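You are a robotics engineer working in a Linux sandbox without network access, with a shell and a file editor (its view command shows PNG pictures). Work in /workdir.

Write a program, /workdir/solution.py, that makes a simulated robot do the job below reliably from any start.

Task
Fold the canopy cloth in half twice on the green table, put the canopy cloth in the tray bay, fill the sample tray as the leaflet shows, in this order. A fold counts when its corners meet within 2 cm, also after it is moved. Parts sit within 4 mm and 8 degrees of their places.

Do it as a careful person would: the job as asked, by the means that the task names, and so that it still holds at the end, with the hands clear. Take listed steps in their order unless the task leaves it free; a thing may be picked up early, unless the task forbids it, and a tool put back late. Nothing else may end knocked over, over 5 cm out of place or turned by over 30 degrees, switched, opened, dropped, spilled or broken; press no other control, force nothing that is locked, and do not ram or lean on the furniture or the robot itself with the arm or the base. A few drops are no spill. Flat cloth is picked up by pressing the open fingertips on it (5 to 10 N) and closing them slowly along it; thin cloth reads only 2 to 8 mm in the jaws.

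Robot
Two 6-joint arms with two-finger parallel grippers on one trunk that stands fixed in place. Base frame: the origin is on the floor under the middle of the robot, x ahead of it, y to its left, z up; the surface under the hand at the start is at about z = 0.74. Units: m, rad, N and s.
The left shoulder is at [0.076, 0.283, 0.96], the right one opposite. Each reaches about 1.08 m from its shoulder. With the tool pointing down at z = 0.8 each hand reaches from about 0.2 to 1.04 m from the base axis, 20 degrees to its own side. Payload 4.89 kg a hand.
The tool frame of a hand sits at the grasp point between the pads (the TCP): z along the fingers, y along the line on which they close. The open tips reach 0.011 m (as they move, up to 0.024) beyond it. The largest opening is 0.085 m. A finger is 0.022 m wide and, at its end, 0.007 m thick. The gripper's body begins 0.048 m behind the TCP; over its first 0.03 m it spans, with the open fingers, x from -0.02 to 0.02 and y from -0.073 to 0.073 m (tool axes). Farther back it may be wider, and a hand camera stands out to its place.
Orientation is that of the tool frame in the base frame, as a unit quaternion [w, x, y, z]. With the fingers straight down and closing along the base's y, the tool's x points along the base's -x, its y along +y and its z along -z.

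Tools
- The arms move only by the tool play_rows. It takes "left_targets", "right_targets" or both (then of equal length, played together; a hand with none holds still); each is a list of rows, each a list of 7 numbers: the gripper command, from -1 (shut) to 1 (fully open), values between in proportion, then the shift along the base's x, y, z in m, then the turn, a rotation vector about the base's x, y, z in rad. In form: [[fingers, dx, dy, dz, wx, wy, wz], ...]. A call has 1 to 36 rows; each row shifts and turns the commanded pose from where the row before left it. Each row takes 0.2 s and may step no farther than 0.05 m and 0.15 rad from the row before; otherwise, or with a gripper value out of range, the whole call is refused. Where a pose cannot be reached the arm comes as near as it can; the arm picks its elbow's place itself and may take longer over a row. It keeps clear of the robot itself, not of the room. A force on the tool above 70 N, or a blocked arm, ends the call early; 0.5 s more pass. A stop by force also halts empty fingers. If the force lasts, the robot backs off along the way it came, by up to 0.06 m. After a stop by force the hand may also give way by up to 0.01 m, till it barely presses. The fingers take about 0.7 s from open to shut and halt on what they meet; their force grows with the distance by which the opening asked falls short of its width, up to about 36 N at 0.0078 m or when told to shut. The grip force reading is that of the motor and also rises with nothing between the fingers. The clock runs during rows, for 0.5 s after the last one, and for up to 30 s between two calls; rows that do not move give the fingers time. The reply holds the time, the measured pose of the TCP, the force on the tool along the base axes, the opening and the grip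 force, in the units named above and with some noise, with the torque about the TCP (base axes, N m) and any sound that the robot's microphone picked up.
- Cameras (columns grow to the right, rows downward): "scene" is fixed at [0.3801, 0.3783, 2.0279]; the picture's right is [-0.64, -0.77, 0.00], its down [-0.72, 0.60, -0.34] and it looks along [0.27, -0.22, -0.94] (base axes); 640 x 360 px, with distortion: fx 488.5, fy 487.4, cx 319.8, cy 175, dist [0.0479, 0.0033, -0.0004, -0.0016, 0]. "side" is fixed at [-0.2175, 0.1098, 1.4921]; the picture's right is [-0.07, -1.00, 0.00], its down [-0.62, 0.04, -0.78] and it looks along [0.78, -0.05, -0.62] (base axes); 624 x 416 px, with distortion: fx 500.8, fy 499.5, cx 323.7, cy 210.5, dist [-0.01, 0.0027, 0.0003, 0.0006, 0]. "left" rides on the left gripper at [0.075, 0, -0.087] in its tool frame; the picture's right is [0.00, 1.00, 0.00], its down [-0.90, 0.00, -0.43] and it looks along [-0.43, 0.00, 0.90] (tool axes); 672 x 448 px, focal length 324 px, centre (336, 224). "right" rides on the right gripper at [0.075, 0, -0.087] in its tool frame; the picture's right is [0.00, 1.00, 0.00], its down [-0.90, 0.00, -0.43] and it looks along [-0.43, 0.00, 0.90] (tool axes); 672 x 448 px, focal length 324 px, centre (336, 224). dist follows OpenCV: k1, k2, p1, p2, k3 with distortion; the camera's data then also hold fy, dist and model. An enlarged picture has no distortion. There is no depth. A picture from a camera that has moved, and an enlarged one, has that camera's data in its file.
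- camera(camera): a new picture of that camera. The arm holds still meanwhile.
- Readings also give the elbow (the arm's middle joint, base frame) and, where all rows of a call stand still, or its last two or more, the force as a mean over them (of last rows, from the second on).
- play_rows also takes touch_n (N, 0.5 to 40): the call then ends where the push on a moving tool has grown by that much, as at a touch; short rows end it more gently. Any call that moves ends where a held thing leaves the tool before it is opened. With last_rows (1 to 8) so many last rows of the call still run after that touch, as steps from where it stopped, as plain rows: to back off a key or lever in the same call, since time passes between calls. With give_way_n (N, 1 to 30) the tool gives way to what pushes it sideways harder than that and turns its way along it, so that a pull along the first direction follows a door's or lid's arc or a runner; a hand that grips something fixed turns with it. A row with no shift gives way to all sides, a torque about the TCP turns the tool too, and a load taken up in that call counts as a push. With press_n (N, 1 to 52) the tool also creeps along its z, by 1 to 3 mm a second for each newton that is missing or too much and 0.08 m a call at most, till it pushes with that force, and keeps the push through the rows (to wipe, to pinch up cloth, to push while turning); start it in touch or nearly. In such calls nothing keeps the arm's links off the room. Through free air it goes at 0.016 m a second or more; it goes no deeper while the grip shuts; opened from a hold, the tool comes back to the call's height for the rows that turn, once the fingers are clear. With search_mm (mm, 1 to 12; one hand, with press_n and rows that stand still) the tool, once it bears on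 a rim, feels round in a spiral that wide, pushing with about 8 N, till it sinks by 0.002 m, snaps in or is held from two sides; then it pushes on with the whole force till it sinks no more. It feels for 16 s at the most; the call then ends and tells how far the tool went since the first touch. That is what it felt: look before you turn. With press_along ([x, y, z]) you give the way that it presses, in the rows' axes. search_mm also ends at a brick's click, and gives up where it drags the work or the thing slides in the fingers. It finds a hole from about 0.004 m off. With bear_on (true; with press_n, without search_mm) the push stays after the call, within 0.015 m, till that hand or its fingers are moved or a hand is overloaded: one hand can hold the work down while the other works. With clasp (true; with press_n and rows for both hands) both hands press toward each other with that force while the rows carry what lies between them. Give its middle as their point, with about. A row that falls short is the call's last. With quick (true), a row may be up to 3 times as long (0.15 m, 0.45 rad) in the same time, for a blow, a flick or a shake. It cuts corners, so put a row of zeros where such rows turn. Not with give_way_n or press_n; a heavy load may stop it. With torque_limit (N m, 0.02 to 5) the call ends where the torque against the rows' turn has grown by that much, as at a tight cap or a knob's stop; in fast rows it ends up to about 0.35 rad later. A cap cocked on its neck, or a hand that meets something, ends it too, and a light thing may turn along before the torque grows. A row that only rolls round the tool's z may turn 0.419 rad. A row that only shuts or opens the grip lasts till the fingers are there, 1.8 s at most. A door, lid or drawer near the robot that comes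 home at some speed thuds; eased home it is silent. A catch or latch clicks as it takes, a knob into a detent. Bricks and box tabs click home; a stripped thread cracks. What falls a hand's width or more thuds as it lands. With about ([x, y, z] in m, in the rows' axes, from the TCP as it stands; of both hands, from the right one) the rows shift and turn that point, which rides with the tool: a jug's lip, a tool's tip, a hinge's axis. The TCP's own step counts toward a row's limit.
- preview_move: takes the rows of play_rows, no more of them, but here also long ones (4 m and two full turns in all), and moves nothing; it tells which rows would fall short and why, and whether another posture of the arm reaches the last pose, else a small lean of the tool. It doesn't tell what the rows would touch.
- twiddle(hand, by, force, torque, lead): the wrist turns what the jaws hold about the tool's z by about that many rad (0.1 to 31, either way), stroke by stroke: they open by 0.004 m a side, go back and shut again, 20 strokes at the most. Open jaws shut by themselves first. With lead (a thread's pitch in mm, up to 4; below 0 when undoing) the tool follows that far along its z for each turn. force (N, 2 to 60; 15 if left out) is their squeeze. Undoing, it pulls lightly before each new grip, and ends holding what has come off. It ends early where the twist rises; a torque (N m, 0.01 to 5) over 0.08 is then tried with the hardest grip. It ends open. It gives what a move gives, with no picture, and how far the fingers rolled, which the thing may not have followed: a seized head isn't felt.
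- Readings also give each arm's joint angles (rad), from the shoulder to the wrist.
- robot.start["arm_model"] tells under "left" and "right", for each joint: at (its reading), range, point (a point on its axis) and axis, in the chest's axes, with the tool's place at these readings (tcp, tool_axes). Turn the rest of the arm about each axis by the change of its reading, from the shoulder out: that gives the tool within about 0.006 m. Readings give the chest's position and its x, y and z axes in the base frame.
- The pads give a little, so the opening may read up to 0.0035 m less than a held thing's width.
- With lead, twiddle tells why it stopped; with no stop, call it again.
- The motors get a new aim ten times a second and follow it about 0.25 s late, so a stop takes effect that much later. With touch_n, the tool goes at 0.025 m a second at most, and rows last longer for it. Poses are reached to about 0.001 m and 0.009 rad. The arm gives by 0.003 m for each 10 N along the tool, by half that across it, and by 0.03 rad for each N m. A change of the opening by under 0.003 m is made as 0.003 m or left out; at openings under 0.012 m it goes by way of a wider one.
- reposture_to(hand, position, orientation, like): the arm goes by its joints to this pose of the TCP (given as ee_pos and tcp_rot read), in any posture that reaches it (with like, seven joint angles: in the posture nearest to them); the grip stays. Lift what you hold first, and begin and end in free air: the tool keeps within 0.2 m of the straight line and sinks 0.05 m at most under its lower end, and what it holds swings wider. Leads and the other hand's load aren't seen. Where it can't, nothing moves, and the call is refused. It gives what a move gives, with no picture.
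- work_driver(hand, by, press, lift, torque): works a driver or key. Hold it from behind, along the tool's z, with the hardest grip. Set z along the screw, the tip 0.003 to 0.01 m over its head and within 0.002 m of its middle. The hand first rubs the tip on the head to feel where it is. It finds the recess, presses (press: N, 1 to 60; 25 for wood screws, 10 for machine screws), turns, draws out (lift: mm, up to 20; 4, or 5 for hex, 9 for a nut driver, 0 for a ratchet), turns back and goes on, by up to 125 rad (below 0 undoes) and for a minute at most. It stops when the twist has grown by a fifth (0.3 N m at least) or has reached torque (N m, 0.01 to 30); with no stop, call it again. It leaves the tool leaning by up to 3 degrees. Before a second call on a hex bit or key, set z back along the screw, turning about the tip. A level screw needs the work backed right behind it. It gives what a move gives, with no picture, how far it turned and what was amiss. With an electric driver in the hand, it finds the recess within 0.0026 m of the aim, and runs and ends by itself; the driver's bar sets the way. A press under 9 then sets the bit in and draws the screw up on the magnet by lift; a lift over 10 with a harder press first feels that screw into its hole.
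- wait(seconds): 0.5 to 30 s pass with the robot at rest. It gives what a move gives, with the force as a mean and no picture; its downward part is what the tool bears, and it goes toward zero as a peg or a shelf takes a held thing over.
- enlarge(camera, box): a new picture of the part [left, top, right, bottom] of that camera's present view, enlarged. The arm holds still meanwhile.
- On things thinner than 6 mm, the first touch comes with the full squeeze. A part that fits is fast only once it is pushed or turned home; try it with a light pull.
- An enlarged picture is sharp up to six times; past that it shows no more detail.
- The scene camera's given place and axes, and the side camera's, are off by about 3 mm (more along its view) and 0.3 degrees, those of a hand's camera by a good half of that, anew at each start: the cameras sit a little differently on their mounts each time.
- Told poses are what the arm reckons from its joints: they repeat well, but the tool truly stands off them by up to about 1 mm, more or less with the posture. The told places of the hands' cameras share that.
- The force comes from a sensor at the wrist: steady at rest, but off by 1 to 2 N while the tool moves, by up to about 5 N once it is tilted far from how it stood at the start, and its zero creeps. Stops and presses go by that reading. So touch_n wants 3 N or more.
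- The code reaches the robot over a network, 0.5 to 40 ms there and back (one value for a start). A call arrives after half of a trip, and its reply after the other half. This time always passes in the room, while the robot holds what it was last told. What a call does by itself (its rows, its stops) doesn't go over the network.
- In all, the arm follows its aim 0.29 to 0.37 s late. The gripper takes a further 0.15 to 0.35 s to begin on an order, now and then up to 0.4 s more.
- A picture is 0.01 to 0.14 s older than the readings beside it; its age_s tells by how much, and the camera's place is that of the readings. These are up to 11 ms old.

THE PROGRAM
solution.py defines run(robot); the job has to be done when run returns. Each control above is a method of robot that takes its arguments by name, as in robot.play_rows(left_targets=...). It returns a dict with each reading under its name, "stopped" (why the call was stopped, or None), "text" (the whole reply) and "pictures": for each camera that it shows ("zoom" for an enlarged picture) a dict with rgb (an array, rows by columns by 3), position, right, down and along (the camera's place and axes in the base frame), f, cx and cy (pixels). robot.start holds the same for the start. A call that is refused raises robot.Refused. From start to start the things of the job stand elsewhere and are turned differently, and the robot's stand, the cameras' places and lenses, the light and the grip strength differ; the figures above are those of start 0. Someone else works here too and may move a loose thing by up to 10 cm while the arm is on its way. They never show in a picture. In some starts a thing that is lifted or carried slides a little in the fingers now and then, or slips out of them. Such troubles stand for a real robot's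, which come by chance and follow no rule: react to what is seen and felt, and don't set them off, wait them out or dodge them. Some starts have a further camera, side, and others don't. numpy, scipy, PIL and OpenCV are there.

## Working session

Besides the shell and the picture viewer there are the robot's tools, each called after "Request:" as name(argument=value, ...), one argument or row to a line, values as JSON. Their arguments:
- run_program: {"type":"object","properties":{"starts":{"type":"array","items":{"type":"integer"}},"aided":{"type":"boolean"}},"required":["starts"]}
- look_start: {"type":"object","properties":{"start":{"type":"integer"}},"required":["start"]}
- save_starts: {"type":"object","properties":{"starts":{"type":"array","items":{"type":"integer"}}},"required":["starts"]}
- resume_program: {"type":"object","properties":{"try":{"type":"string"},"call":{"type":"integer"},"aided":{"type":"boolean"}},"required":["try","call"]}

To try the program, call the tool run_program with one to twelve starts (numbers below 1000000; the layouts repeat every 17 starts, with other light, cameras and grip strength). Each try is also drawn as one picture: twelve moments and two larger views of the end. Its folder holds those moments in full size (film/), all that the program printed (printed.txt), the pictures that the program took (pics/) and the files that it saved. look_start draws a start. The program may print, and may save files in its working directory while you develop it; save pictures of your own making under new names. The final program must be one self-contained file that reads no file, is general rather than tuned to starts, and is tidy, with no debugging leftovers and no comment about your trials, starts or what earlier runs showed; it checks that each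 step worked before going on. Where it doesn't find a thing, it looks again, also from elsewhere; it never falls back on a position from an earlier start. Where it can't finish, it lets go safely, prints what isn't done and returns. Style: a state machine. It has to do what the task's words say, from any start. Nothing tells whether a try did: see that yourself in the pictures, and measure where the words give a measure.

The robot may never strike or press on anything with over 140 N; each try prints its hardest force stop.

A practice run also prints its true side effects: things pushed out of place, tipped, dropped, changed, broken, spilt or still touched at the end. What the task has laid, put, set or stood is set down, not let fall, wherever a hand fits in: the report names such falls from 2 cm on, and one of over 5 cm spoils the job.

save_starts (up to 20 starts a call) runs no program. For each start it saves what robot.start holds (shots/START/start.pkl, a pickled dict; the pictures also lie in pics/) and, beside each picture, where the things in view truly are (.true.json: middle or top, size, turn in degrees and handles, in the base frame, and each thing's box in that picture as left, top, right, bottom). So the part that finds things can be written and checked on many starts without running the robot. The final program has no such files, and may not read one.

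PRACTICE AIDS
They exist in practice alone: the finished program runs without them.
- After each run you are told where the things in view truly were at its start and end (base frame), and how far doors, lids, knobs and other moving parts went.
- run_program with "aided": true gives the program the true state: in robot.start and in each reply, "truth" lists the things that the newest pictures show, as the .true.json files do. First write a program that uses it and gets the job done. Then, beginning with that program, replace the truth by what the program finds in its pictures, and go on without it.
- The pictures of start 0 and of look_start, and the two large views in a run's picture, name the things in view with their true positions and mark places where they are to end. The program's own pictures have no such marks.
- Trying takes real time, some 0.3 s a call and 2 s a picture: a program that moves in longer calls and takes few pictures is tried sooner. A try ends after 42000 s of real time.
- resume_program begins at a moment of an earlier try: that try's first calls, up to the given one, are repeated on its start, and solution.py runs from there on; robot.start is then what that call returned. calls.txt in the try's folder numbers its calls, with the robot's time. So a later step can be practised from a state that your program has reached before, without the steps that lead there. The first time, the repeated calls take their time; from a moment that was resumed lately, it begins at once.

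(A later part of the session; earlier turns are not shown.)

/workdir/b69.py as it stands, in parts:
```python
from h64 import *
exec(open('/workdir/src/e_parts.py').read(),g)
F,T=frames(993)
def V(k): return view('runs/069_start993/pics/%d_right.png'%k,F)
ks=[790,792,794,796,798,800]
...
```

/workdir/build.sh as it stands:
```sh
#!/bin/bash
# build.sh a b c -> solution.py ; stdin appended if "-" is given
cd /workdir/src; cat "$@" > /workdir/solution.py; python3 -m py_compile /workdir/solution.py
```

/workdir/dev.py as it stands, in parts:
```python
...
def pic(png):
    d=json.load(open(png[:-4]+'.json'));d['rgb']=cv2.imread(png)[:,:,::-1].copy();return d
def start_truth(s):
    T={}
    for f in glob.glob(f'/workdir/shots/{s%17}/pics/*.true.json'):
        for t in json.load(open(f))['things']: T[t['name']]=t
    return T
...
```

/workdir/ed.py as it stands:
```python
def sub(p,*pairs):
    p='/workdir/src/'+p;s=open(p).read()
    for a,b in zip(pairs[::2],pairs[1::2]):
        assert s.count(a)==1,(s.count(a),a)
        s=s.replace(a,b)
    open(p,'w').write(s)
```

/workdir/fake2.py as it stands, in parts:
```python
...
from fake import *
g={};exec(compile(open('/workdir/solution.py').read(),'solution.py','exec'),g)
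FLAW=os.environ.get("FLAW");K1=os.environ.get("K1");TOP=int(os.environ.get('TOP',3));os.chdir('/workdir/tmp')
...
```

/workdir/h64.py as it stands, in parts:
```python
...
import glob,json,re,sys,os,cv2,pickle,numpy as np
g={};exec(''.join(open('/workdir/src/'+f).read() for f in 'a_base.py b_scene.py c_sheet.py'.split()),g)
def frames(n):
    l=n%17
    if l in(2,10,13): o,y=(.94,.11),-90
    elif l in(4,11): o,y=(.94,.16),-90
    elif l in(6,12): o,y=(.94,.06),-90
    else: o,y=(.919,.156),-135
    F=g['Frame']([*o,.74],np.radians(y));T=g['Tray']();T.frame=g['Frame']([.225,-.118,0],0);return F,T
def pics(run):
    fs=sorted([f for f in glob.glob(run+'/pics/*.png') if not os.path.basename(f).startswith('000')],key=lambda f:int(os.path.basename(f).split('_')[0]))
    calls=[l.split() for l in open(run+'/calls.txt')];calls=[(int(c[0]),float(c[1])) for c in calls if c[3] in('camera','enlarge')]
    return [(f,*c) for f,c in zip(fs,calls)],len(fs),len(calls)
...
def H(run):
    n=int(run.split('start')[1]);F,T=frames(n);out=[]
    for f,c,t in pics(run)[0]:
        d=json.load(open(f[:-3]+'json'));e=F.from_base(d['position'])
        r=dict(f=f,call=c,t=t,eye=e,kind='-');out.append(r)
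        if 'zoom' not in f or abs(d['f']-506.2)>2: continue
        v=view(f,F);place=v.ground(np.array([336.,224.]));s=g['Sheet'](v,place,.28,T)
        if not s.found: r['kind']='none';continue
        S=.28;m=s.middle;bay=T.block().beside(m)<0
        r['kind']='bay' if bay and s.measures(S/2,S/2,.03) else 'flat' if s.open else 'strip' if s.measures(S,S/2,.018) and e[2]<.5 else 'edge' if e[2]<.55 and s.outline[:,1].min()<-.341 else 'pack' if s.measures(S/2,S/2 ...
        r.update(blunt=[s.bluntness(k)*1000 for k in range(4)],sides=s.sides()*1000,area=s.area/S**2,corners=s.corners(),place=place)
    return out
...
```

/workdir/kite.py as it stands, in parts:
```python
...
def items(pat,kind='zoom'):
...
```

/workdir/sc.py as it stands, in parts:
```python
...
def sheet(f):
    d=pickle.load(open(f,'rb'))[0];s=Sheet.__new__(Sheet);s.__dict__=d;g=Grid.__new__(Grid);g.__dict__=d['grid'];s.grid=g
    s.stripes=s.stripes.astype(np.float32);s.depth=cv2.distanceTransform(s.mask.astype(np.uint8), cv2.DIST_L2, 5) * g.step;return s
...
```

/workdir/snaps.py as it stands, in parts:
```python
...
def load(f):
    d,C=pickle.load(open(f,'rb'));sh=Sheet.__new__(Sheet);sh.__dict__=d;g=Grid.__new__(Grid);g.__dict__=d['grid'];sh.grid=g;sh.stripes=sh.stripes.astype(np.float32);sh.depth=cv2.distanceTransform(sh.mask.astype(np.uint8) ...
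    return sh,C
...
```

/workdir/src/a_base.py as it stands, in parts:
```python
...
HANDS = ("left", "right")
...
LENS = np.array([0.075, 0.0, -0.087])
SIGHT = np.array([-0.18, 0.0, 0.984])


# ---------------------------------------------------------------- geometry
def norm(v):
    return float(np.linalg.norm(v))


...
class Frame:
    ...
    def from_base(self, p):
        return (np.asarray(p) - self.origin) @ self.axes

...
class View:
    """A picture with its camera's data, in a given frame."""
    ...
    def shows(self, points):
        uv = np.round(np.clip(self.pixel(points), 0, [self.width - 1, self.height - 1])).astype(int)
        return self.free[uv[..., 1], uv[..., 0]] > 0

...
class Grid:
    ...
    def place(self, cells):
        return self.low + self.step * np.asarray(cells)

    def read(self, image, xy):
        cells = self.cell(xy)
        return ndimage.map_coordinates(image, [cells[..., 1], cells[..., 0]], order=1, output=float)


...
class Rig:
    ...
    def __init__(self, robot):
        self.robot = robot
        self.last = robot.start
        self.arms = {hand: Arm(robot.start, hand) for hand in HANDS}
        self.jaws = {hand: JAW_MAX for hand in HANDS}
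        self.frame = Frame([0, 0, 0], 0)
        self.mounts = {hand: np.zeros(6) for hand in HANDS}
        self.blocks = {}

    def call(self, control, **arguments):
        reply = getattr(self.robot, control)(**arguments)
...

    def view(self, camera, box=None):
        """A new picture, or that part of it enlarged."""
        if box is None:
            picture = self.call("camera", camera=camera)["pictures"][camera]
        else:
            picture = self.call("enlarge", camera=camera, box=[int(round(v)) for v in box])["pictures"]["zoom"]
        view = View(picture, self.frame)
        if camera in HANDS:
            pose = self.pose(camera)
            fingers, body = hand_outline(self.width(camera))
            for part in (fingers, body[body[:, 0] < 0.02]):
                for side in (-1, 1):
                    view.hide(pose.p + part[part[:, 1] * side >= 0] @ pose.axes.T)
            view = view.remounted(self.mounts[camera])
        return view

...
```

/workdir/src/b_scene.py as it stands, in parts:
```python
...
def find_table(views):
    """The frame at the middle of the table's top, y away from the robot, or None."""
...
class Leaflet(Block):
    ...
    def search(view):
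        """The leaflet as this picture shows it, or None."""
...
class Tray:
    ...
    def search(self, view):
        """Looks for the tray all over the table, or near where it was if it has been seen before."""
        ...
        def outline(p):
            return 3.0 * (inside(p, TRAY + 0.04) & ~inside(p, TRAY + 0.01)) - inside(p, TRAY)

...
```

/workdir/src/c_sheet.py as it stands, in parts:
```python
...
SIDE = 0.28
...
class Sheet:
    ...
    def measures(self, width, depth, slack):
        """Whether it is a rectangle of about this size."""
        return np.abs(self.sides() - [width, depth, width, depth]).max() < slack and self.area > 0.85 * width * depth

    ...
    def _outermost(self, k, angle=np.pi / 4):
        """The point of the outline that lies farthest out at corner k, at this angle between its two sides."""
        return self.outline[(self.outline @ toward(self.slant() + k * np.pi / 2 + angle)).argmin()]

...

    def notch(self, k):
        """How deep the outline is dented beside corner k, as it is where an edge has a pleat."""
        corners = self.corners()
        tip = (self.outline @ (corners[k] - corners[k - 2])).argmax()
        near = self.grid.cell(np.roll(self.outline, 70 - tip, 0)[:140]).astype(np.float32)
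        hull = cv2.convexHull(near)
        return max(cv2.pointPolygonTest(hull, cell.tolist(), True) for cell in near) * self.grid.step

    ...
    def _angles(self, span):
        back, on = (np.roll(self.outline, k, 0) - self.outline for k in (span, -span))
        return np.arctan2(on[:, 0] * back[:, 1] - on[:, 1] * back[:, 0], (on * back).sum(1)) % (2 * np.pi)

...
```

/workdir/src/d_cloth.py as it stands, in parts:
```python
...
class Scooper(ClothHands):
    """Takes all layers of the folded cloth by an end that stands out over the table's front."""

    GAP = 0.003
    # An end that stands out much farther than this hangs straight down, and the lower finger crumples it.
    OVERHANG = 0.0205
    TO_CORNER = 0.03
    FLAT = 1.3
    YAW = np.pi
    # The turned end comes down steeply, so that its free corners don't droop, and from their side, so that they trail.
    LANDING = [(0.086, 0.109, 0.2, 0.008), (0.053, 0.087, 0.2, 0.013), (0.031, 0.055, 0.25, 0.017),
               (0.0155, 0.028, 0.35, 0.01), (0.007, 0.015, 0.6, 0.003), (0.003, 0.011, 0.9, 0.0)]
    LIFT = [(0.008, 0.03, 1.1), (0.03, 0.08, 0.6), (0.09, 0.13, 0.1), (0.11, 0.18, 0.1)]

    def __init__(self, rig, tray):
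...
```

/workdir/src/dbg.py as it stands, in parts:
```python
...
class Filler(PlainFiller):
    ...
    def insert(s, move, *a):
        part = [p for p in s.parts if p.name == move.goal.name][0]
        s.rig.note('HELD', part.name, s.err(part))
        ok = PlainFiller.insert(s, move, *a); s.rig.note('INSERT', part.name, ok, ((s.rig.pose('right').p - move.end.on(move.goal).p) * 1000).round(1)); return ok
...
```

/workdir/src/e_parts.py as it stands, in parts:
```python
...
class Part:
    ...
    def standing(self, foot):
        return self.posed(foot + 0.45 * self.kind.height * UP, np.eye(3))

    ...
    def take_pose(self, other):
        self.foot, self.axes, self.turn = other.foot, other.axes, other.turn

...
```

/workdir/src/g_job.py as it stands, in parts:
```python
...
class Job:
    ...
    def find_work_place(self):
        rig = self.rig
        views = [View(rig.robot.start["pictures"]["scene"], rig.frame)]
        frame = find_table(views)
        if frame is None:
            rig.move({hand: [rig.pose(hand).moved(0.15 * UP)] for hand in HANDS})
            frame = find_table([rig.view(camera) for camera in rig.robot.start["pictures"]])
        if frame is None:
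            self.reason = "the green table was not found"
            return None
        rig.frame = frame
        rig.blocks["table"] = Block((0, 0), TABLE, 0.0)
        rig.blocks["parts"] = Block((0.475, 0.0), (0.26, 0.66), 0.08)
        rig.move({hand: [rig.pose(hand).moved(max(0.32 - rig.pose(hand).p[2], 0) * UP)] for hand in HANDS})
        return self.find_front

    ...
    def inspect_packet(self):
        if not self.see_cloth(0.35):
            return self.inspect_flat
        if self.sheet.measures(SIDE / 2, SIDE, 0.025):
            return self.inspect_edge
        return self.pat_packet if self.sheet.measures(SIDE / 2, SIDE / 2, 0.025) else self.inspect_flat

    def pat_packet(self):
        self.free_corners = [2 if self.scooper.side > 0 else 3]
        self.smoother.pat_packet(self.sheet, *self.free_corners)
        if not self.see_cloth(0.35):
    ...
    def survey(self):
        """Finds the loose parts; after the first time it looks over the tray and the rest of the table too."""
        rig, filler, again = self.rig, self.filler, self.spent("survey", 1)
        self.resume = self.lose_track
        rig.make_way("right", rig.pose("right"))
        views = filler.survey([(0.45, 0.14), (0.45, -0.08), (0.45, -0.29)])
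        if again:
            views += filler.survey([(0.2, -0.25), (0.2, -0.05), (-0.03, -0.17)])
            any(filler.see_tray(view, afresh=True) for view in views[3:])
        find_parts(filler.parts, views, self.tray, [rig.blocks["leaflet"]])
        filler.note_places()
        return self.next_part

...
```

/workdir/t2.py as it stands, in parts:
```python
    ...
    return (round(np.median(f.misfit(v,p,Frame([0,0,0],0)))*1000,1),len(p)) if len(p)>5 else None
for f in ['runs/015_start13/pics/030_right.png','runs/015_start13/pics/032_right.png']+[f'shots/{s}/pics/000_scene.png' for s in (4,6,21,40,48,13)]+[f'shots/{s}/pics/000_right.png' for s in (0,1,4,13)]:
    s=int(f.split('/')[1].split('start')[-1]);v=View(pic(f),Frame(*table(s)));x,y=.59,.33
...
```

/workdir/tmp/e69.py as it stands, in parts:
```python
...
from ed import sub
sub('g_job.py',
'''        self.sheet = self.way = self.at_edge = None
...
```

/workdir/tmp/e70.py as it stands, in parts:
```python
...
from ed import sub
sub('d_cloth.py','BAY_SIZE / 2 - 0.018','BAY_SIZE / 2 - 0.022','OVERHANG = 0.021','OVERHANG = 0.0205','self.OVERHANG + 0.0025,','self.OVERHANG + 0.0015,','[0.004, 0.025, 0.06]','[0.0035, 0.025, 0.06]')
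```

```bash
cd /workdir; cat > tmp/e71.py <<'EOF'
import sys; sys.path.insert(0,'/workdir')
from ed import sub
sub('a_base.py',
'''SIGHT = np.array([-0.18, 0.0, 0.984])
''','''SIGHT = np.array([-0.18, 0.0, 0.984])
TABLE_TINT = np.array([-0.24, 0.0, -0.26])
''',
'''        self.blocks = {}

''','''        self.gains = {}
        self.blocks = {}

''',
'''    def view(self, camera, box=None):
''','''    def balanced(self, camera, picture):
        """The view without the camera's colour cast, which is read off the green table when that first shows."""
        view = View(picture, self.frame)
        if camera not in self.gains:
            colours = np.log(cv2.blur(view.rgb, (5, 5)) + 4.0)
            table = colours[colours @ [-1, 2, -1] > 0.25]
            if len(table) > 0.1 * view.width * view.height:
                cast = np.median(table - table[:, 1:2], 0) - TABLE_TINT
                self.gains[camera] = np.exp(cast.mean() - cast)
        view.rgb = np.minimum(view.rgb * self.gains.get(camera, 1.0), 255).round().astype(np.uint8)
        return view

    def view(self, camera, box=None):
''',
'''        view = View(picture, self.frame)
        if camera in HANDS:
''','''        view = self.balanced(camera, picture)
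        if camera in HANDS:
''')
sub('c_sheet.py',
'''    def notch(self, k):
''','''    def stray_corner(self, k):
        """How far from corner k a lower layer's corner peeps out, as a step in the outline."""
        distances = np.linalg.norm(self.outline - self._outermost(k), axis=1)
        return distances[(self._angles(3) < 2.3) & (distances < 0.06)].max(initial=0.0)

    def notch(self, k):
''')
sub('g_job.py',
'''        views = [View(rig.robot.start["pictures"]["scene"], rig.frame)]
        frame = find_table(views)
''','''        frame = find_table([rig.balanced("scene", rig.robot.start["pictures"]["scene"])])
''',
'''        return self.pat_packet if self.sheet.measures(SIDE / 2, SIDE / 2, 0.025) else self.inspect_flat

    def pat_packet(self):
        self.free_corners = [2 if self.scooper.side > 0 else 3]
''','''        if not self.sheet.measures(SIDE / 2, SIDE / 2, 0.025):
            return self.inspect_flat
        self.free_corners = [2 if self.scooper.side > 0 else 3]
        return self.pat_packet if self.sheet.stray_corner(*self.free_corners) < 0.02 else self.undo_fold

    def pat_packet(self):
''')
sub('d_cloth.py','TO_CORNER = 0.03','TO_CORNER = 0.026')
EOF
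python tmp/e71.py; cat > q69.py <<'EOF'
from h64 import *
from dev import pic,table
exec(open('/workdir/src/e_parts.py').read(),g)
np.set_printoptions(precision=2,suppress=True,linewidth=200)
for run in ['runs/069_start993','runs/064_start981','runs/069_start998','runs/069_start990','runs/069_start991','runs/069_start996']:
    n=int(run.split('start')[1]);F=g['Frame'](*table(n));T=frames(n)[1];rig=g['Rig'].__new__(g['Rig']);rig.gains={};rig.frame=g['Frame']([0,0,0],0)
    f=g['find_table']([rig.balanced('scene',pic(run+'/pics/000_scene.png'))]);rig.frame=F
    P=pics(run)[0]
    for c in('left','right'): rig.balanced(c,pic([p[0] for p in P if c in p[0]][0]))
    print(n,'table',((f.origin-F.origin)*1000).round(),{k:v.round(2).tolist() for k,v in rig.gains.items()})
    parts=[g['Part'](*s) for s in g['LEAFLET']]
    S=[p[0] for p in P if 'right' in p[0] and p[2]>200 and F.from_base(json.load(open(p[0][:-3]+'json'))['position'])[0]>.42 and F.from_base(json.load(open(p[0][:-3]+'json'))['position'])[2]>.33][:3]
    g['find_parts'](parts,[rig.balanced('right',pic(s)) for s in S],T,[])
    from dev import start_truth;tr=start_truth(n)
    print('   ',[(None if p.foot is None else round(1000*g['norm']((p.foot-F.from_base(tr[p.name.replace(' ',' sample ')]['centre']))[:2])),'?'*bool(p.doubtful)) if p.name.replace(' ',' sample ') in tr else '-' for p in parts])
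    if n==993:
        for p in parts[:11]: p.take_pose(p.standing(T.place(g['SOCKETS'][p.socket][0],g['FLOOR'])));p.seated=True
        g['find_parts'](parts,[rig.balanced('right',pic(run+'/pics/%d_right.png'%k)) for k in range(790,801,2)],T,[]);print('    teal',parts[11].foot*1000)
EOF
python q69.py; ./build.sh a_base.py b_scene.py c_sheet.py d_cloth.py e_parts.py f_fill.py g_job.py dbg.py; (TOP=0 timeout 200 python fake2.py 1 | cut -c1-400 &  TOP=1 timeout 200 python fake2.py 2 | cut -c1-400 & wait) | grep -v Stopped
```

```text
993 table [-7.  4.  0.] {'scene': [1.01, 0.99, 1.0], 'left': [1.0, 1.0, 0.99], 'right': [0.86, 1.02, 1.13]}
    [(1, ''), (2, ''), (2, ''), (4, ''), (1, ''), (2, ''), (1, ''), (1, ''), (2, ''), (1, ''), (4, ''), (2, '')]
    teal [ 350.26 -226.87    0.  ]
981 table [-12. -12.   0.] {'scene': [0.97, 1.01, 1.02], 'left': [1.0, 1.0, 1.0], 'right': [0.93, 1.02, 1.05]}
start 2
  h 1 0.4 0.134  h 3 0.0 0.1430.66 s 0.66 s 0.99/2,1,1,1 P2 0.99/2,2,1,1 fold_once 0.50 e 0.49 fold_again 0.24 pat_packet 0.25 G9,w3.0 e 0.24 stow 0.25 pat_in_bay 0.25 G3,w3.0
265 s 150 calls {'tray': [0.12, -0.3]}
start 1
  h 1 -0.0 0.156  h 3 -0.0 0.156  h 0 -0.0 0.156  h 2 -0.0 0.1560.66 s 0.66 s 0.99/2,1,0,1 P2 0.99/2,1,0,1 fold_once 0.50 e 0.49 fold_again 0.25 pat_packet 0.25 G8,w3.0 e 0.24 e 0.24 e 0.24 e 0.24 e 0.24 stow 0.25 pat_in_bay 0.25 G8,w3.0
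296 s 179 calls {'tray': [0.12, -0.3]}
Traceback (most recent call last):
  File "/workdir/q69.py", line 13, in <module>
    g['find_parts'](parts,[rig.balanced('right',pic(s)) for s in S],T,[])
    ~~~~~~~~~~~~~~~^^^^^^^^^^^^^^^^^^^^^^^^^^^^^^^^^^^^^^^^^^^^^^^^^^^^^^
  File "<string>", line 332, in find_parts
  File "<string>", line 246, in find
  File "<string>", line 226, in _glimpse
ValueError: operands could not be broadcast together with shapes (4,1) (228,301) 
```

```bash
cd /workdir; python - <<'EOF'
s=open('q69.py').read()
i=s.index("    S=[p[0]");j=s.index("\n",i)
s=s[:i]+"    lastbay=max(r['call'] for r in pickle.load(open('tmp/h_'+os.path.basename(run)+'.pkl','rb')) if r['kind']=='bay');S=[p[0] for p in P if 'right' in p[0] and p[1]>lastbay][:3]"+s[j:]
s=s.replace("['runs/069_start993',","[")
open('q69.py','w').write(s)
EOF
timeout 200 python q69.py; rm -rf bak/src_070; cp -r src bak/src_070; ./build.sh a_base.py b_scene.py c_sheet.py d_cloth.py e_parts.py f_fill.py g_job.py; grep -n "pickle\|open(\|truth\|print(" solution.py; wc -l solution.py
```

```text
981 table [-12. -12.   0.] {'scene': [0.97, 1.01, 1.02], 'left': [1.0, 1.0, 1.0], 'right': [0.93, 1.02, 1.05]}
    [(1, ''), (3, ''), (3, ''), (2, ''), (1, ''), (474, ''), (2, ''), (2, ''), (1, ''), (0, ''), (463, ''), (1, '')]
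998 table [-4. -4.  0.] {'scene': [0.98, 0.97, 1.04], 'left': [1.04, 0.97, 0.99], 'right': [0.98, 0.99, 1.03]}
    [(1, ''), (2, ''), (3, ''), (3, ''), (0, ''), (473, ''), (2, ''), (2, ''), (1, ''), (2, ''), (372, ''), (1, '')]
990 table [-4. -8.  0.] {'scene': [1.02, 1.01, 0.98], 'left': [1.03, 0.99, 0.98], 'right': [1.0, 1.0, 0.99]}
    [(1, ''), (4, ''), (4, ''), (1, ''), (3, ''), (3, ''), (3, ''), (3, ''), (2, ''), (4, ''), (4, ''), (3, '')]
991 table [9. 6. 0.] {'scene': [0.97, 1.01, 1.02], 'left': [1.07, 0.99, 0.95], 'right': [1.0, 1.0, 1.0]}
    [(1, ''), (802, ''), (1, ''), (3, ''), (1, ''), (0, ''), (0, ''), (1, ''), (3, ''), (1, ''), (3, ''), (1, '')]
996 table [ -4. -14.   0.] {'scene': [0.96, 1.01, 1.03], 'left': [0.98, 1.0, 1.02], 'right': [0.96, 1.01, 1.03]}
    [(2, ''), (2, ''), (2, ''), (5, ''), (3, ''), (4, ''), (4, ''), (3, ''), (3, ''), (3, ''), (3, ''), (4, '')]
3022:        print(f"Stopped, as {self.reason}. Not done: {'; '.join(undone)}." if undone else "All steps are done.")
3026 solution.py
```

```bash
cd /workdir; python - <<'EOF'
s=open('q69.py').read()
s=s.replace("    g['find_parts'](parts,[rig.balanced('right',pic(s)) for s in S],T,[])","    L=next(l for l in (g['Leaflet'].search(rig.balanced('left',pic(p[0]))) for p in [q for q in P if 'left' in q[0]][2:5]) if l);g['find_parts'](parts,[rig.balanced('right',pic(s)) for s in S],T,[L])")
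open('q69.py','w').write(s)
EOF
timeout 200 python q69.py; cmp solution.py <(cd src; cat a_base.py b_scene.py c_sheet.py d_cloth.py e_parts.py f_fill.py g_job.py) && echo clean
```

```text
981 table [-12. -12.   0.] {'scene': [0.97, 1.01, 1.02], 'left': [1.0, 1.0, 1.0], 'right': [0.93, 1.02, 1.05]}
    [(1, ''), (3, ''), (3, ''), (2, ''), (1, ''), (1, ''), (2, ''), (2, ''), (1, ''), (0, ''), (2, ''), (1, '')]
998 table [-4. -4.  0.] {'scene': [0.98, 0.97, 1.04], 'left': [1.04, 0.97, 0.99], 'right': [0.98, 0.99, 1.03]}
    [(1, ''), (2, ''), (3, ''), (3, ''), (0, ''), (2, ''), (2, ''), (2, ''), (1, ''), (2, ''), (1, ''), (1, '')]
990 table [-4. -8.  0.] {'scene': [1.02, 1.01, 0.98], 'left': [1.03, 0.99, 0.98], 'right': [1.0, 1.0, 0.99]}
    [(1, ''), (4, ''), (4, ''), (1, ''), (3, ''), (3, ''), (3, ''), (3, ''), (2, ''), (4, ''), (4, ''), (3, '')]
991 table [9. 6. 0.] {'scene': [0.97, 1.01, 1.02], 'left': [1.07, 0.99, 0.95], 'right': [1.0, 1.0, 1.0]}
    [(1, ''), (744, ''), (1, ''), (3, ''), (1, ''), (0, ''), (0, ''), (1, ''), (3, ''), (1, ''), (3, ''), (1, '')]
996 table [ -4. -14.   0.] {'scene': [0.96, 1.01, 1.03], 'left': [0.98, 1.0, 1.02], 'right': [0.96, 1.01, 1.03]}
    [(2, ''), (2, ''), (2, ''), (5, ''), (3, ''), (4, ''), (4, ''), (3, ''), (3, ''), (3, ''), (3, ''), (4, '')]
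clean
```

Request:
run_program(
  starts=[1002,1003,1004,1005,1006,1007,1008,1009,1010,1011],
)

```text
start 1002: the program ran to its end; ended at 2978 s after 1416 calls; force stops 0; side effects: none; picture: runs/070_start1002/film.png
truly, at the start (base frame, m): canopy cloth middle [0.856, 0.357, 0.768], its own corners [[0.902, 0.456, 0.741], [0.872, 0.356, 0.741], [0.859, 0.284, 0.758], [0.848, 0.375, 0.768]], 18% lying open; green table top [0.919, 0.156, 0.74], turned -135.0 degrees; tray bay top [0.742, 0.015, 0.745], turned -135.0 degrees; red sample handle middle [0.714, -0.298, 0.779], turned -30.0 degrees; black sample handle middle [0.761, -0.237, 0.779], turned -44.0 degrees; blue sample handle middle [0.596, -0.11, 0.779], turned 130.0 degrees; yellow sample handle middle [0.494, -0.04, 0.779], turned 11.0 degrees; black sample runner middle [0.446, -0.111, 0.762], turned 22.0 degrees; white sample runner middle [0.437, 0.074, 0.762], turned 102.0 degrees; brown sample knob middle [0.382, -0.059, 0.759], turned -112.0 degrees; pink sample knob middle [0.678, -0.223, 0.759], turned -121.0 degrees; brown sample ferrule middle [0.529, 0.011, 0.767], turned 102.0 degrees; gold sample ferrule middle [0.491, -0.136, 0.767], turned -121.0 degrees; silver sample finial middle [0.661, -0.154, 0.755], turned 119.0 degrees; teal sample finial middle [0.548, -0.22, 0.755], turned -91.0 degrees; sample tray middle [0.677, 0.08, 0.752], turned -135.0 degrees
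truly, at the end (base frame, m): canopy cloth middle [0.736, 0.015, 0.749], its own corners [[0.641, 0.009, 0.748], [0.641, 0.017, 0.748], [0.641, 0.026, 0.75], [0.645, 0.015, 0.751]], 25% lying open; green table top [0.919, 0.156, 0.74], turned -135.0 degrees; tray bay top [0.742, 0.015, 0.745], turned -135.0 degrees; red sample handle middle [0.715, 0.15, 0.784], turned 134.0 degrees; black sample handle middle [0.678, 0.115, 0.784], turned 135.0 degrees; blue sample handle middle [0.644, 0.079, 0.784], turned 135.0 degrees; yellow sample handle middle [0.608, 0.045, 0.784], turned 134.0 degrees; black sample runner middle [0.672, 0.192, 0.767], turned 47.0 degrees; white sample runner middle [0.566, 0.086, 0.767], turned 89.0 degrees; brown sample knob middle [0.637, 0.156, 0.764], turned -98.0 degrees; pink sample knob middle [0.603, 0.121, 0.764], turned -80.0 degrees; brown sample ferrule middle [0.63, 0.234, 0.772], turned -30.0 degrees; gold sample ferrule middle [0.523, 0.128, 0.772], turned 150.0 degrees; silver sample finial middle [0.594, 0.199, 0.76], turned 168.0 degrees; teal sample finial middle [0.56, 0.163, 0.76], turned -59.0 degrees; sample tray middle [0.677, 0.08, 0.752], turned -135.0 degrees
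All steps are done.

start 1003: the program ran to its end; ended at 1065 s after 607 calls; force stops 0; side effects: none; picture: runs/070_start1003/film.png
truly, at the start (base frame, m): canopy cloth middle [0.931, 0.224, 0.753], its own corners [[0.91, 0.359, 0.752], [0.917, 0.258, 0.741], [0.978, 0.168, 0.741], [1.018, 0.222, 0.75]], 32% lying open; green table top [0.919, 0.156, 0.74], turned -135.0 degrees; tray bay top [0.742, 0.015, 0.745], turned -135.0 degrees; red sample handle middle [0.691, -0.185, 0.779], turned -102.0 degrees; black sample handle middle [0.507, -0.157, 0.779], turned 111.0 degrees; blue sample handle middle [0.427, -0.041, 0.779], turned 53.0 degrees; yellow sample handle middle [0.56, -0.097, 0.779], turned -43.0 degrees; black sample runner middle [0.375, 0.048, 0.762], turned 74.0 degrees; white sample runner middle [0.483, 0.016, 0.762], turned 166.0 degrees; brown sample knob middle [0.313, -0.018, 0.759], turned 105.0 degrees; pink sample knob middle [0.65, -0.121, 0.759], turned -32.0 degrees; brown sample ferrule middle [0.441, 0.044, 0.767], turned 25.0 degrees; gold sample ferrule middle [0.764, -0.296, 0.767], turned -16.0 degrees; silver sample finial middle [0.507, -0.034, 0.755], turned 59.0 degrees; teal sample finial middle [0.649, -0.273, 0.755], turned 65.0 degrees; sample tray middle [0.677, 0.08, 0.752], turned -135.0 degrees
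truly, at the end (base frame, m): canopy cloth middle [0.741, 0.022, 0.749], its own corners [[0.743, 0.116, 0.746], [0.74, 0.119, 0.746], [0.737, 0.119, 0.749], [0.744, 0.114, 0.753]], 26% lying open; green table top [0.919, 0.156, 0.74], turned -135.0 degrees; tray bay top [0.742, 0.015, 0.745], turned -135.0 degrees; red sample handle middle [0.713, 0.151, 0.784], turned 134.0 degrees; black sample handle middle [0.678, 0.115, 0.784], turned 136.0 degrees; blue sample handle middle [0.643, 0.079, 0.784], turned 135.0 degrees; yellow sample handle middle [0.607, 0.044, 0.784], turned 134.0 degrees; black sample runner middle [0.673, 0.191, 0.767], turned 44.0 degrees; white sample runner middle [0.566, 0.085, 0.767], turned 138.0 degrees; brown sample knob middle [0.638, 0.156, 0.764], turned 109.0 degrees; pink sample knob middle [0.601, 0.12, 0.764], turned 7.0 degrees; brown sample ferrule middle [0.63, 0.234, 0.772], turned -110.0 degrees; gold sample ferrule middle [0.524, 0.128, 0.772], turned -79.0 degrees; silver sample finial middle [0.594, 0.198, 0.76], turned 98.0 degrees; teal sample finial middle [0.559, 0.162, 0.76], turned 104.0 degrees; sample tray middle [0.677, 0.08, 0.752], turned -135.0 degrees
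All steps are done.

start 1004: the program ran to its end; ended at 1078 s after 671 calls; force stops 0; side effects: none; picture: runs/070_start1004/film.png
truly, at the start (base frame, m): canopy cloth middle [0.894, 0.279, 0.75], its own corners [[0.94, 0.423, 0.741], [0.911, 0.308, 0.741], [0.862, 0.171, 0.741], [0.956, 0.26, 0.741]], 37% lying open; green table top [0.919, 0.156, 0.74], turned -135.0 degrees; tray bay top [0.742, 0.015, 0.745], turned -135.0 degrees; red sample handle middle [0.708, -0.326, 0.779], turned 13.0 degrees; black sample handle middle [0.495, -0.184, 0.779], turned 140.0 degrees; blue sample handle middle [0.667, -0.123, 0.779], turned 35.0 degrees; yellow sample handle middle [0.576, -0.25, 0.779], turned 110.0 degrees; black sample runner middle [0.432, 0.114, 0.762], turned 174.0 degrees; white sample runner middle [0.371, -0.073, 0.762], turned -55.0 degrees; brown sample knob middle [0.557, -0.134, 0.759], turned -137.0 degrees; pink sample knob middle [0.467, 0.048, 0.759], turned -140.0 degrees; brown sample ferrule middle [0.621, -0.095, 0.767], turned -1.0 degrees; gold sample ferrule middle [0.402, 0.034, 0.767], turned 88.0 degrees; silver sample finial middle [0.547, 0.011, 0.755], turned 144.0 degrees; teal sample finial middle [0.522, -0.085, 0.755], turned -75.0 degrees; sample tray middle [0.677, 0.08, 0.752], turned -135.0 degrees
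truly, at the end (base frame, m): canopy cloth middle [0.735, 0.014, 0.748], its own corners [[0.636, 0.021, 0.746], [0.644, 0.013, 0.753], [0.642, 0.021, 0.751], [0.637, 0.019, 0.75]], 26% lying open; green table top [0.919, 0.156, 0.74], turned -135.0 degrees; tray bay top [0.741, 0.015, 0.745], turned -135.0 degrees; red sample handle middle [0.714, 0.149, 0.784], turned 136.0 degrees; black sample handle middle [0.677, 0.115, 0.784], turned 135.0 degrees; blue sample handle middle [0.643, 0.08, 0.784], turned 135.0 degrees; yellow sample handle middle [0.607, 0.044, 0.784], turned 135.0 degrees; black sample runner middle [0.671, 0.192, 0.767], turned 178.0 degrees; white sample runner middle [0.566, 0.085, 0.767], turned -45.0 degrees; brown sample knob middle [0.637, 0.156, 0.764], turned -117.0 degrees; pink sample knob middle [0.6, 0.121, 0.764], turned -130.0 degrees; brown sample ferrule middle [0.629, 0.235, 0.772], turned -118.0 degrees; gold sample ferrule middle [0.523, 0.129, 0.772], turned -33.0 degrees; silver sample finial middle [0.594, 0.198, 0.76], turned 139.0 degrees; teal sample finial middle [0.559, 0.163, 0.76], turned -83.0 degrees; sample tray middle [0.676, 0.08, 0.752], turned -135.0 degrees
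All steps are done.

start 1005: the program ran to its end; ended at 886 s after 515 calls; force stops 0; side effects: none; picture: runs/070_start1005/film.png
truly, at the start (base frame, m): canopy cloth middle [0.812, 0.187, 0.758], its own corners [[0.752, 0.297, 0.741], [0.803, 0.202, 0.741], [0.852, 0.158, 0.744], [0.78, 0.227, 0.777]], 22% lying open; green table top [0.94, 0.11, 0.74], turned -90.0 degrees; tray bay top [0.914, -0.115, 0.745], turned -90.0 degrees; red sample handle middle [0.966, -0.293, 0.779], turned 33.0 degrees; black sample handle middle [1.069, -0.321, 0.779], turned 177.0 degrees; blue sample handle middle [0.992, -0.394, 0.779], turned 81.0 degrees; yellow sample handle middle [0.712, -0.414, 0.779], turned 16.0 degrees; black sample runner middle [0.806, -0.362, 0.762], turned 131.0 degrees; white sample runner middle [0.638, -0.364, 0.762], turned -137.0 degrees; brown sample knob middle [0.685, -0.295, 0.759], turned -52.0 degrees; pink sample knob middle [0.755, -0.285, 0.759], turned 39.0 degrees; brown sample ferrule middle [0.883, -0.44, 0.767], turned 124.0 degrees; gold sample ferrule middle [0.872, -0.396, 0.767], turned -61.0 degrees; silver sample finial middle [0.906, -0.305, 0.755], turned 160.0 degrees; teal sample finial middle [0.809, -0.268, 0.755], turned 100.0 degrees; sample tray middle [0.822, -0.115, 0.752], turned -90.0 degrees
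truly, at the end (base frame, m): canopy cloth middle [0.911, -0.121, 0.749], its own corners [[0.848, -0.185, 0.752], [0.84, -0.186, 0.746], [0.839, -0.184, 0.753], [0.839, -0.18, 0.752]], 25% lying open; green table top [0.94, 0.11, 0.74], turned -90.0 degrees; tray bay top [0.914, -0.115, 0.745], turned -90.0 degrees; red sample handle middle [0.8, -0.041, 0.784], turned -179.0 degrees; black sample handle middle [0.799, -0.09, 0.784], turned 179.0 degrees; blue sample handle middle [0.8, -0.141, 0.784], turned 180.0 degrees; yellow sample handle middle [0.799, -0.19, 0.784], turned 179.0 degrees; black sample runner middle [0.741, -0.04, 0.767], turned 178.0 degrees; white sample runner middle [0.741, -0.191, 0.767], turned -88.0 degrees; brown sample knob middle [0.74, -0.091, 0.764], turned -34.0 degrees; pink sample knob middle [0.74, -0.141, 0.764], turned 36.0 degrees; brown sample ferrule middle [0.681, -0.039, 0.772], turned 105.0 degrees; gold sample ferrule middle [0.68, -0.189, 0.772], turned -79.0 degrees; silver sample finial middle [0.68, -0.09, 0.76], turned -179.0 degrees; teal sample finial middle [0.681, -0.14, 0.76], turned 113.0 degrees
All steps are done.

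start 1006: the program ran to its end; ended at 2523 s after 1240 calls; force stops 0; side effects: none; picture: runs/070_start1006/film.png
truly, at the start (base frame, m): canopy cloth middle [0.868, 0.273, 0.752], its own corners [[0.827, 0.409, 0.743], [0.867, 0.327, 0.741], [0.903, 0.246, 0.741], [0.921, 0.265, 0.761]], 36% lying open; green table top [0.919, 0.156, 0.74], turned -135.0 degrees; tray bay top [0.742, 0.015, 0.745], turned -135.0 degrees; red sample handle middle [0.436, -0.109, 0.779], turned -149.0 degrees; black sample handle middle [0.537, -0.058, 0.779], turned 105.0 degrees; blue sample handle middle [0.568, -0.255, 0.779], turned -21.0 degrees; yellow sample handle middle [0.533, -0.187, 0.779], turned 52.0 degrees; black sample runner middle [0.779, -0.248, 0.762], turned -97.0 degrees; white sample runner middle [0.529, 0.018, 0.762], turned -133.0 degrees; brown sample knob middle [0.472, -0.025, 0.759], turned -128.0 degrees; pink sample knob middle [0.382, 0.075, 0.759], turned -99.0 degrees; brown sample ferrule middle [0.618, -0.184, 0.767], turned 167.0 degrees; gold sample ferrule middle [0.712, -0.276, 0.767], turned -55.0 degrees; silver sample finial middle [0.639, -0.102, 0.755], turned 86.0 degrees; teal sample finial middle [0.36, 0.016, 0.755], turned -103.0 degrees; sample tray middle [0.677, 0.08, 0.752], turned -135.0 degrees
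truly, at the end (base frame, m): canopy cloth middle [0.734, 0.017, 0.749], its own corners [[0.635, 0.011, 0.751], [0.644, 0.019, 0.754], [0.645, 0.021, 0.754], [0.634, 0.011, 0.746]], 27% lying open; green table top [0.919, 0.156, 0.74], turned -135.0 degrees; tray bay top [0.742, 0.015, 0.745], turned -135.0 degrees; red sample handle middle [0.713, 0.15, 0.784], turned 134.0 degrees; black sample handle middle [0.677, 0.114, 0.784], turned 135.0 degrees; blue sample handle middle [0.643, 0.079, 0.784], turned 135.0 degrees; yellow sample handle middle [0.606, 0.043, 0.784], turned 135.0 degrees; black sample runner middle [0.671, 0.191, 0.767], turned -45.0 degrees; white sample runner middle [0.566, 0.084, 0.767], turned -133.0 degrees; brown sample knob middle [0.636, 0.156, 0.764], turned -116.0 degrees; pink sample knob middle [0.602, 0.121, 0.764], turned -99.0 degrees; brown sample ferrule middle [0.629, 0.233, 0.772], turned 59.0 degrees; gold sample ferrule middle [0.523, 0.127, 0.772], turned -123.0 degrees; silver sample finial middle [0.593, 0.198, 0.76], turned 123.0 degrees; teal sample finial middle [0.558, 0.163, 0.76], turned -103.0 degrees; sample tray middle [0.677, 0.08, 0.752], turned -135.0 degrees
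All steps are done.

start 1007: the program ran to its end; ended at 1878 s after 952 calls; force stops 0; side effects: none; picture: runs/070_start1007/film.png
truly, at the start (base frame, m): canopy cloth middle [0.858, 0.253, 0.755], its own corners [[0.74, 0.301, 0.741], [0.836, 0.264, 0.741], [0.899, 0.257, 0.741], [0.844, 0.281, 0.77]], 27% lying open; green table top [0.94, 0.16, 0.74], turned -90.0 degrees; tray bay top [0.914, -0.065, 0.745], turned -90.0 degrees; red sample handle middle [0.857, -0.322, 0.779], turned -37.0 degrees; black sample handle middle [1.063, -0.157, 0.779], turned 148.0 degrees; blue sample handle middle [0.742, -0.381, 0.779], turned 125.0 degrees; yellow sample handle middle [0.929, -0.382, 0.779], turned -118.0 degrees; black sample runner middle [0.982, -0.219, 0.762], turned 32.0 degrees; white sample runner middle [0.779, -0.315, 0.762], turned -169.0 degrees; brown sample knob middle [0.716, -0.232, 0.759], turned -177.0 degrees; pink sample knob middle [0.665, -0.333, 0.759], turned 16.0 degrees; brown sample ferrule middle [1.042, -0.29, 0.767], turned -124.0 degrees; gold sample ferrule middle [0.769, -0.25, 0.767], turned 169.0 degrees; silver sample finial middle [0.663, -0.227, 0.755], turned 139.0 degrees; teal sample finial middle [0.928, -0.304, 0.755], turned -151.0 degrees; sample tray middle [0.822, -0.065, 0.752], turned -90.0 degrees
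truly, at the end (base frame, m): canopy cloth middle [0.912, -0.059, 0.749], its own corners [[0.841, 0.001, 0.746], [0.843, 0.006, 0.751], [0.838, 0.003, 0.746], [0.84, 0.0, 0.747]], 26% lying open; green table top [0.94, 0.16, 0.74], turned -90.0 degrees; tray bay top [0.914, -0.065, 0.745], turned -90.0 degrees; red sample handle middle [0.799, 0.009, 0.784], turned -179.0 degrees; black sample handle middle [0.799, -0.041, 0.784], turned -179.0 degrees; blue sample handle middle [0.799, -0.091, 0.784], turned 179.0 degrees; yellow sample handle middle [0.798, -0.14, 0.784], turned -179.0 degrees; black sample runner middle [0.74, 0.01, 0.767], turned 93.0 degrees; white sample runner middle [0.741, -0.141, 0.767], turned -134.0 degrees; brown sample knob middle [0.74, -0.041, 0.764], turned -168.0 degrees; pink sample knob middle [0.739, -0.089, 0.764], turned 33.0 degrees; brown sample ferrule middle [0.68, 0.01, 0.772], turned 137.0 degrees; gold sample ferrule middle [0.68, -0.14, 0.772], turned 146.0 degrees; silver sample finial middle [0.68, -0.041, 0.76], turned 149.0 degrees; teal sample finial middle [0.679, -0.09, 0.76], turned -122.0 degrees
All steps are done.

start 1008: the program ran to its end; ended at 3173 s after 1539 calls; force stops 0; side effects: none; picture: runs/070_start1008/film.png
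truly, at the start (base frame, m): canopy cloth middle [0.959, 0.318, 0.757], its own corners [[0.966, 0.44, 0.755], [0.948, 0.347, 0.74], [0.988, 0.199, 0.741], [1.022, 0.279, 0.741]], 25% lying open; green table top [0.919, 0.226, 0.74], turned -135.0 degrees; tray bay top [0.742, 0.086, 0.745], turned -135.0 degrees; red sample handle middle [0.66, -0.118, 0.779], turned -19.0 degrees; black sample handle middle [0.615, -0.228, 0.779], turned -118.0 degrees; blue sample handle middle [0.512, -0.061, 0.779], turned 170.0 degrees; yellow sample handle middle [0.813, -0.202, 0.779], turned 166.0 degrees; black sample runner middle [0.685, -0.054, 0.762], turned -63.0 degrees; white sample runner middle [0.337, 0.037, 0.762], turned 76.0 degrees; brown sample knob middle [0.436, 0.164, 0.759], turned 157.0 degrees; pink sample knob middle [0.475, 0.019, 0.759], turned -177.0 degrees; brown sample ferrule middle [0.77, -0.122, 0.767], turned 119.0 degrees; gold sample ferrule middle [0.62, -0.052, 0.767], turned 113.0 degrees; silver sample finial middle [0.557, 0.025, 0.755], turned -83.0 degrees; teal sample finial middle [0.543, 0.08, 0.755], turned -37.0 degrees; sample tray middle [0.677, 0.151, 0.752], turned -135.0 degrees
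truly, at the end (base frame, m): canopy cloth middle [0.746, 0.091, 0.749], its own corners [[0.729, 0.18, 0.748], [0.751, 0.18, 0.748], [0.743, 0.187, 0.748], [0.74, 0.188, 0.746]], 26% lying open; green table top [0.919, 0.226, 0.74], turned -135.0 degrees; tray bay top [0.742, 0.085, 0.745], turned -135.0 degrees; red sample handle middle [0.715, 0.219, 0.784], turned 135.0 degrees; black sample handle middle [0.679, 0.186, 0.784], turned 134.0 degrees; blue sample handle middle [0.643, 0.15, 0.784], turned 135.0 degrees; yellow sample handle middle [0.607, 0.114, 0.784], turned 134.0 degrees; black sample runner middle [0.673, 0.262, 0.767], turned -48.0 degrees; white sample runner middle [0.566, 0.156, 0.767], turned 44.0 degrees; brown sample knob middle [0.636, 0.227, 0.764], turned 154.0 degrees; pink sample knob middle [0.602, 0.191, 0.764], turned -157.0 degrees; brown sample ferrule middle [0.63, 0.304, 0.772], turned 100.0 degrees; gold sample ferrule middle [0.524, 0.199, 0.772], turned 28.0 degrees; silver sample finial middle [0.595, 0.269, 0.76], turned -55.0 degrees; teal sample finial middle [0.56, 0.234, 0.76], turned -36.0 degrees
All steps are done.

start 1009: the program ran to its end; ended at 1802 s after 951 calls; force stops 0; side effects: none; picture: runs/070_start1009/film.png
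truly, at the start (base frame, m): canopy cloth middle [0.784, 0.128, 0.756], its own corners [[0.689, 0.229, 0.755], [0.759, 0.154, 0.741], [0.863, 0.103, 0.741], [0.861, 0.182, 0.741]], 30% lying open; green table top [0.94, 0.06, 0.74], turned -90.0 degrees; tray bay top [0.914, -0.165, 0.745], turned -90.0 degrees; red sample handle middle [0.823, -0.316, 0.779], turned 77.0 degrees; black sample handle middle [0.977, -0.372, 0.779], turned 117.0 degrees; blue sample handle middle [1.109, -0.384, 0.779], turned 71.0 degrees; yellow sample handle middle [0.832, -0.481, 0.779], turned 143.0 degrees; black sample runner middle [0.872, -0.379, 0.762], turned -173.0 degrees; white sample runner middle [0.626, -0.341, 0.762], turned 176.0 degrees; brown sample knob middle [0.725, -0.351, 0.759], turned 71.0 degrees; pink sample knob middle [1.009, -0.441, 0.759], turned 51.0 degrees; brown sample ferrule middle [0.643, -0.446, 0.767], turned 158.0 degrees; gold sample ferrule middle [0.762, -0.453, 0.767], turned -124.0 degrees; silver sample finial middle [0.788, -0.394, 0.755], turned 73.0 degrees; teal sample finial middle [1.04, -0.328, 0.755], turned -17.0 degrees; sample tray middle [0.822, -0.165, 0.752], turned -90.0 degrees
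truly, at the end (base frame, m): canopy cloth middle [0.911, -0.175, 0.752], its own corners [[0.841, -0.234, 0.747], [0.841, -0.23, 0.753], [0.836, -0.234, 0.755], [0.849, -0.239, 0.751]], 24% lying open; green table top [0.94, 0.06, 0.74], turned -90.0 degrees; tray bay top [0.914, -0.166, 0.745], turned -90.0 degrees; red sample handle middle [0.798, -0.091, 0.784], turned -179.0 degrees; black sample handle middle [0.798, -0.142, 0.784], turned 180.0 degrees; blue sample handle middle [0.798, -0.192, 0.784], turned -180.0 degrees; yellow sample handle middle [0.798, -0.241, 0.784], turned -179.0 degrees; black sample runner middle [0.739, -0.092, 0.767], turned -132.0 degrees; white sample runner middle [0.74, -0.241, 0.767], turned -133.0 degrees; brown sample knob middle [0.739, -0.14, 0.764], turned 92.0 degrees; pink sample knob middle [0.74, -0.19, 0.764], turned 46.0 degrees; brown sample ferrule middle [0.679, -0.091, 0.772], turned 145.0 degrees; gold sample ferrule middle [0.68, -0.24, 0.772], turned -142.0 degrees; silver sample finial middle [0.68, -0.141, 0.76], turned 101.0 degrees; teal sample finial middle [0.68, -0.191, 0.76], turned -42.0 degrees
All steps are done.

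start 1010: the program ran to its end; ended at 785 s after 466 calls; force stops 0; side effects: none; picture: runs/070_start1010/film.png
truly, at the start (base frame, m): canopy cloth middle [0.867, 0.306, 0.755], its own corners [[0.902, 0.443, 0.752], [0.865, 0.335, 0.741], [0.891, 0.23, 0.741], [0.977, 0.305, 0.741]], 32% lying open; green table top [0.919, 0.156, 0.74], turned -135.0 degrees; tray bay top [0.742, 0.015, 0.745], turned -135.0 degrees; red sample handle middle [0.583, -0.14, 0.779], turned 33.0 degrees; black sample handle middle [0.636, -0.096, 0.779], turned -8.0 degrees; blue sample handle middle [0.667, -0.209, 0.779], turned 162.0 degrees; yellow sample handle middle [0.746, -0.257, 0.779], turned 125.0 degrees; black sample runner middle [0.532, -0.21, 0.762], turned 45.0 degrees; white sample runner middle [0.423, 0.084, 0.762], turned 35.0 degrees; brown sample knob middle [0.376, 0.043, 0.759], turned 165.0 degrees; pink sample knob middle [0.449, -0.109, 0.759], turned -178.0 degrees; brown sample ferrule middle [0.528, -0.104, 0.767], turned -115.0 degrees; gold sample ferrule middle [0.548, -0.023, 0.767], turned 74.0 degrees; silver sample finial middle [0.387, -0.033, 0.755], turned 16.0 degrees; teal sample finial middle [0.505, 0.055, 0.755], turned -88.0 degrees; leaflet middle [0.962, -0.073, 0.873], turned -136.0 degrees
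truly, at the end (base frame, m): canopy cloth middle [0.733, 0.016, 0.748], its own corners [[0.644, 0.02, 0.751], [0.641, 0.026, 0.752], [0.636, 0.025, 0.754], [0.64, 0.015, 0.757]], 26% lying open; green table top [0.919, 0.156, 0.74], turned -135.0 degrees; tray bay top [0.743, 0.015, 0.745], turned -135.0 degrees; red sample handle middle [0.715, 0.15, 0.784], turned 134.0 degrees; black sample handle middle [0.68, 0.114, 0.784], turned 134.0 degrees; blue sample handle middle [0.644, 0.079, 0.784], turned 137.0 degrees; yellow sample handle middle [0.608, 0.044, 0.784], turned 137.0 degrees; black sample runner middle [0.674, 0.191, 0.767], turned 92.0 degrees; white sample runner middle [0.568, 0.085, 0.767], turned -2.0 degrees; brown sample knob middle [0.639, 0.156, 0.764], turned 169.0 degrees; pink sample knob middle [0.604, 0.121, 0.764], turned -158.0 degrees; brown sample ferrule middle [0.631, 0.234, 0.772], turned 127.0 degrees; gold sample ferrule middle [0.525, 0.128, 0.772], turned -24.0 degrees; silver sample finial middle [0.595, 0.199, 0.76], turned 48.0 degrees; teal sample finial middle [0.561, 0.164, 0.76], turned -102.0 degrees; sample tray middle [0.678, 0.08, 0.752], turned -135.0 degrees
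All steps are done.

start 1011: the program ran to its end; ended at 949 s after 545 calls; force stops 0; side effects: none; picture: runs/070_start1011/film.png
truly, at the start (base frame, m): canopy cloth middle [0.855, 0.336, 0.754], its own corners [[0.868, 0.47, 0.755], [0.853, 0.372, 0.741], [0.878, 0.284, 0.741], [0.919, 0.327, 0.755]], 29% lying open; green table top [0.919, 0.156, 0.74], turned -135.0 degrees; tray bay top [0.742, 0.015, 0.745], turned -135.0 degrees; red sample handle middle [0.655, -0.324, 0.779], turned 114.0 degrees; black sample handle middle [0.508, -0.145, 0.779], turned -13.0 degrees; blue sample handle middle [0.468, -0.042, 0.779], turned 61.0 degrees; yellow sample handle middle [0.598, -0.061, 0.779], turned 39.0 degrees; black sample runner middle [0.548, 0.004, 0.762], turned -20.0 degrees; white sample runner middle [0.448, 0.106, 0.762], turned -155.0 degrees; brown sample knob middle [0.417, 0.032, 0.759], turned 147.0 degrees; pink sample knob middle [0.638, -0.147, 0.759], turned -177.0 degrees; brown sample ferrule middle [0.351, 0.026, 0.767], turned -139.0 degrees; gold sample ferrule middle [0.4, -0.088, 0.767], turned 138.0 degrees; silver sample finial middle [0.43, -0.128, 0.755], turned -17.0 degrees; teal sample finial middle [0.56, -0.109, 0.755], turned 6.0 degrees; sample tray middle [0.677, 0.08, 0.752], turned -135.0 degrees
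truly, at the end (base frame, m): canopy cloth middle [0.732, 0.016, 0.749], its own corners [[0.644, 0.028, 0.746], [0.64, 0.016, 0.754], [0.639, 0.019, 0.754], [0.635, 0.023, 0.75]], 26% lying open; green table top [0.919, 0.156, 0.74], turned -135.0 degrees; tray bay top [0.742, 0.015, 0.745], turned -135.0 degrees; red sample handle middle [0.713, 0.151, 0.784], turned 135.0 degrees; black sample handle middle [0.678, 0.114, 0.784], turned 136.0 degrees; blue sample handle middle [0.644, 0.079, 0.784], turned 134.0 degrees; yellow sample handle middle [0.608, 0.044, 0.784], turned 134.0 degrees; black sample runner middle [0.673, 0.191, 0.767], turned -44.0 degrees; white sample runner middle [0.566, 0.086, 0.767], turned -178.0 degrees; brown sample knob middle [0.638, 0.156, 0.764], turned 153.0 degrees; pink sample knob middle [0.602, 0.121, 0.764], turned -138.0 degrees; brown sample ferrule middle [0.629, 0.234, 0.772], turned 78.0 degrees; gold sample ferrule middle [0.524, 0.127, 0.772], turned 41.0 degrees; silver sample finial middle [0.595, 0.199, 0.76], turned 25.0 degrees; teal sample finial middle [0.559, 0.163, 0.76], turned 23.0 degrees; sample tray middle [0.677, 0.08, 0.752], turned -135.0 degrees
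All steps are done.
```

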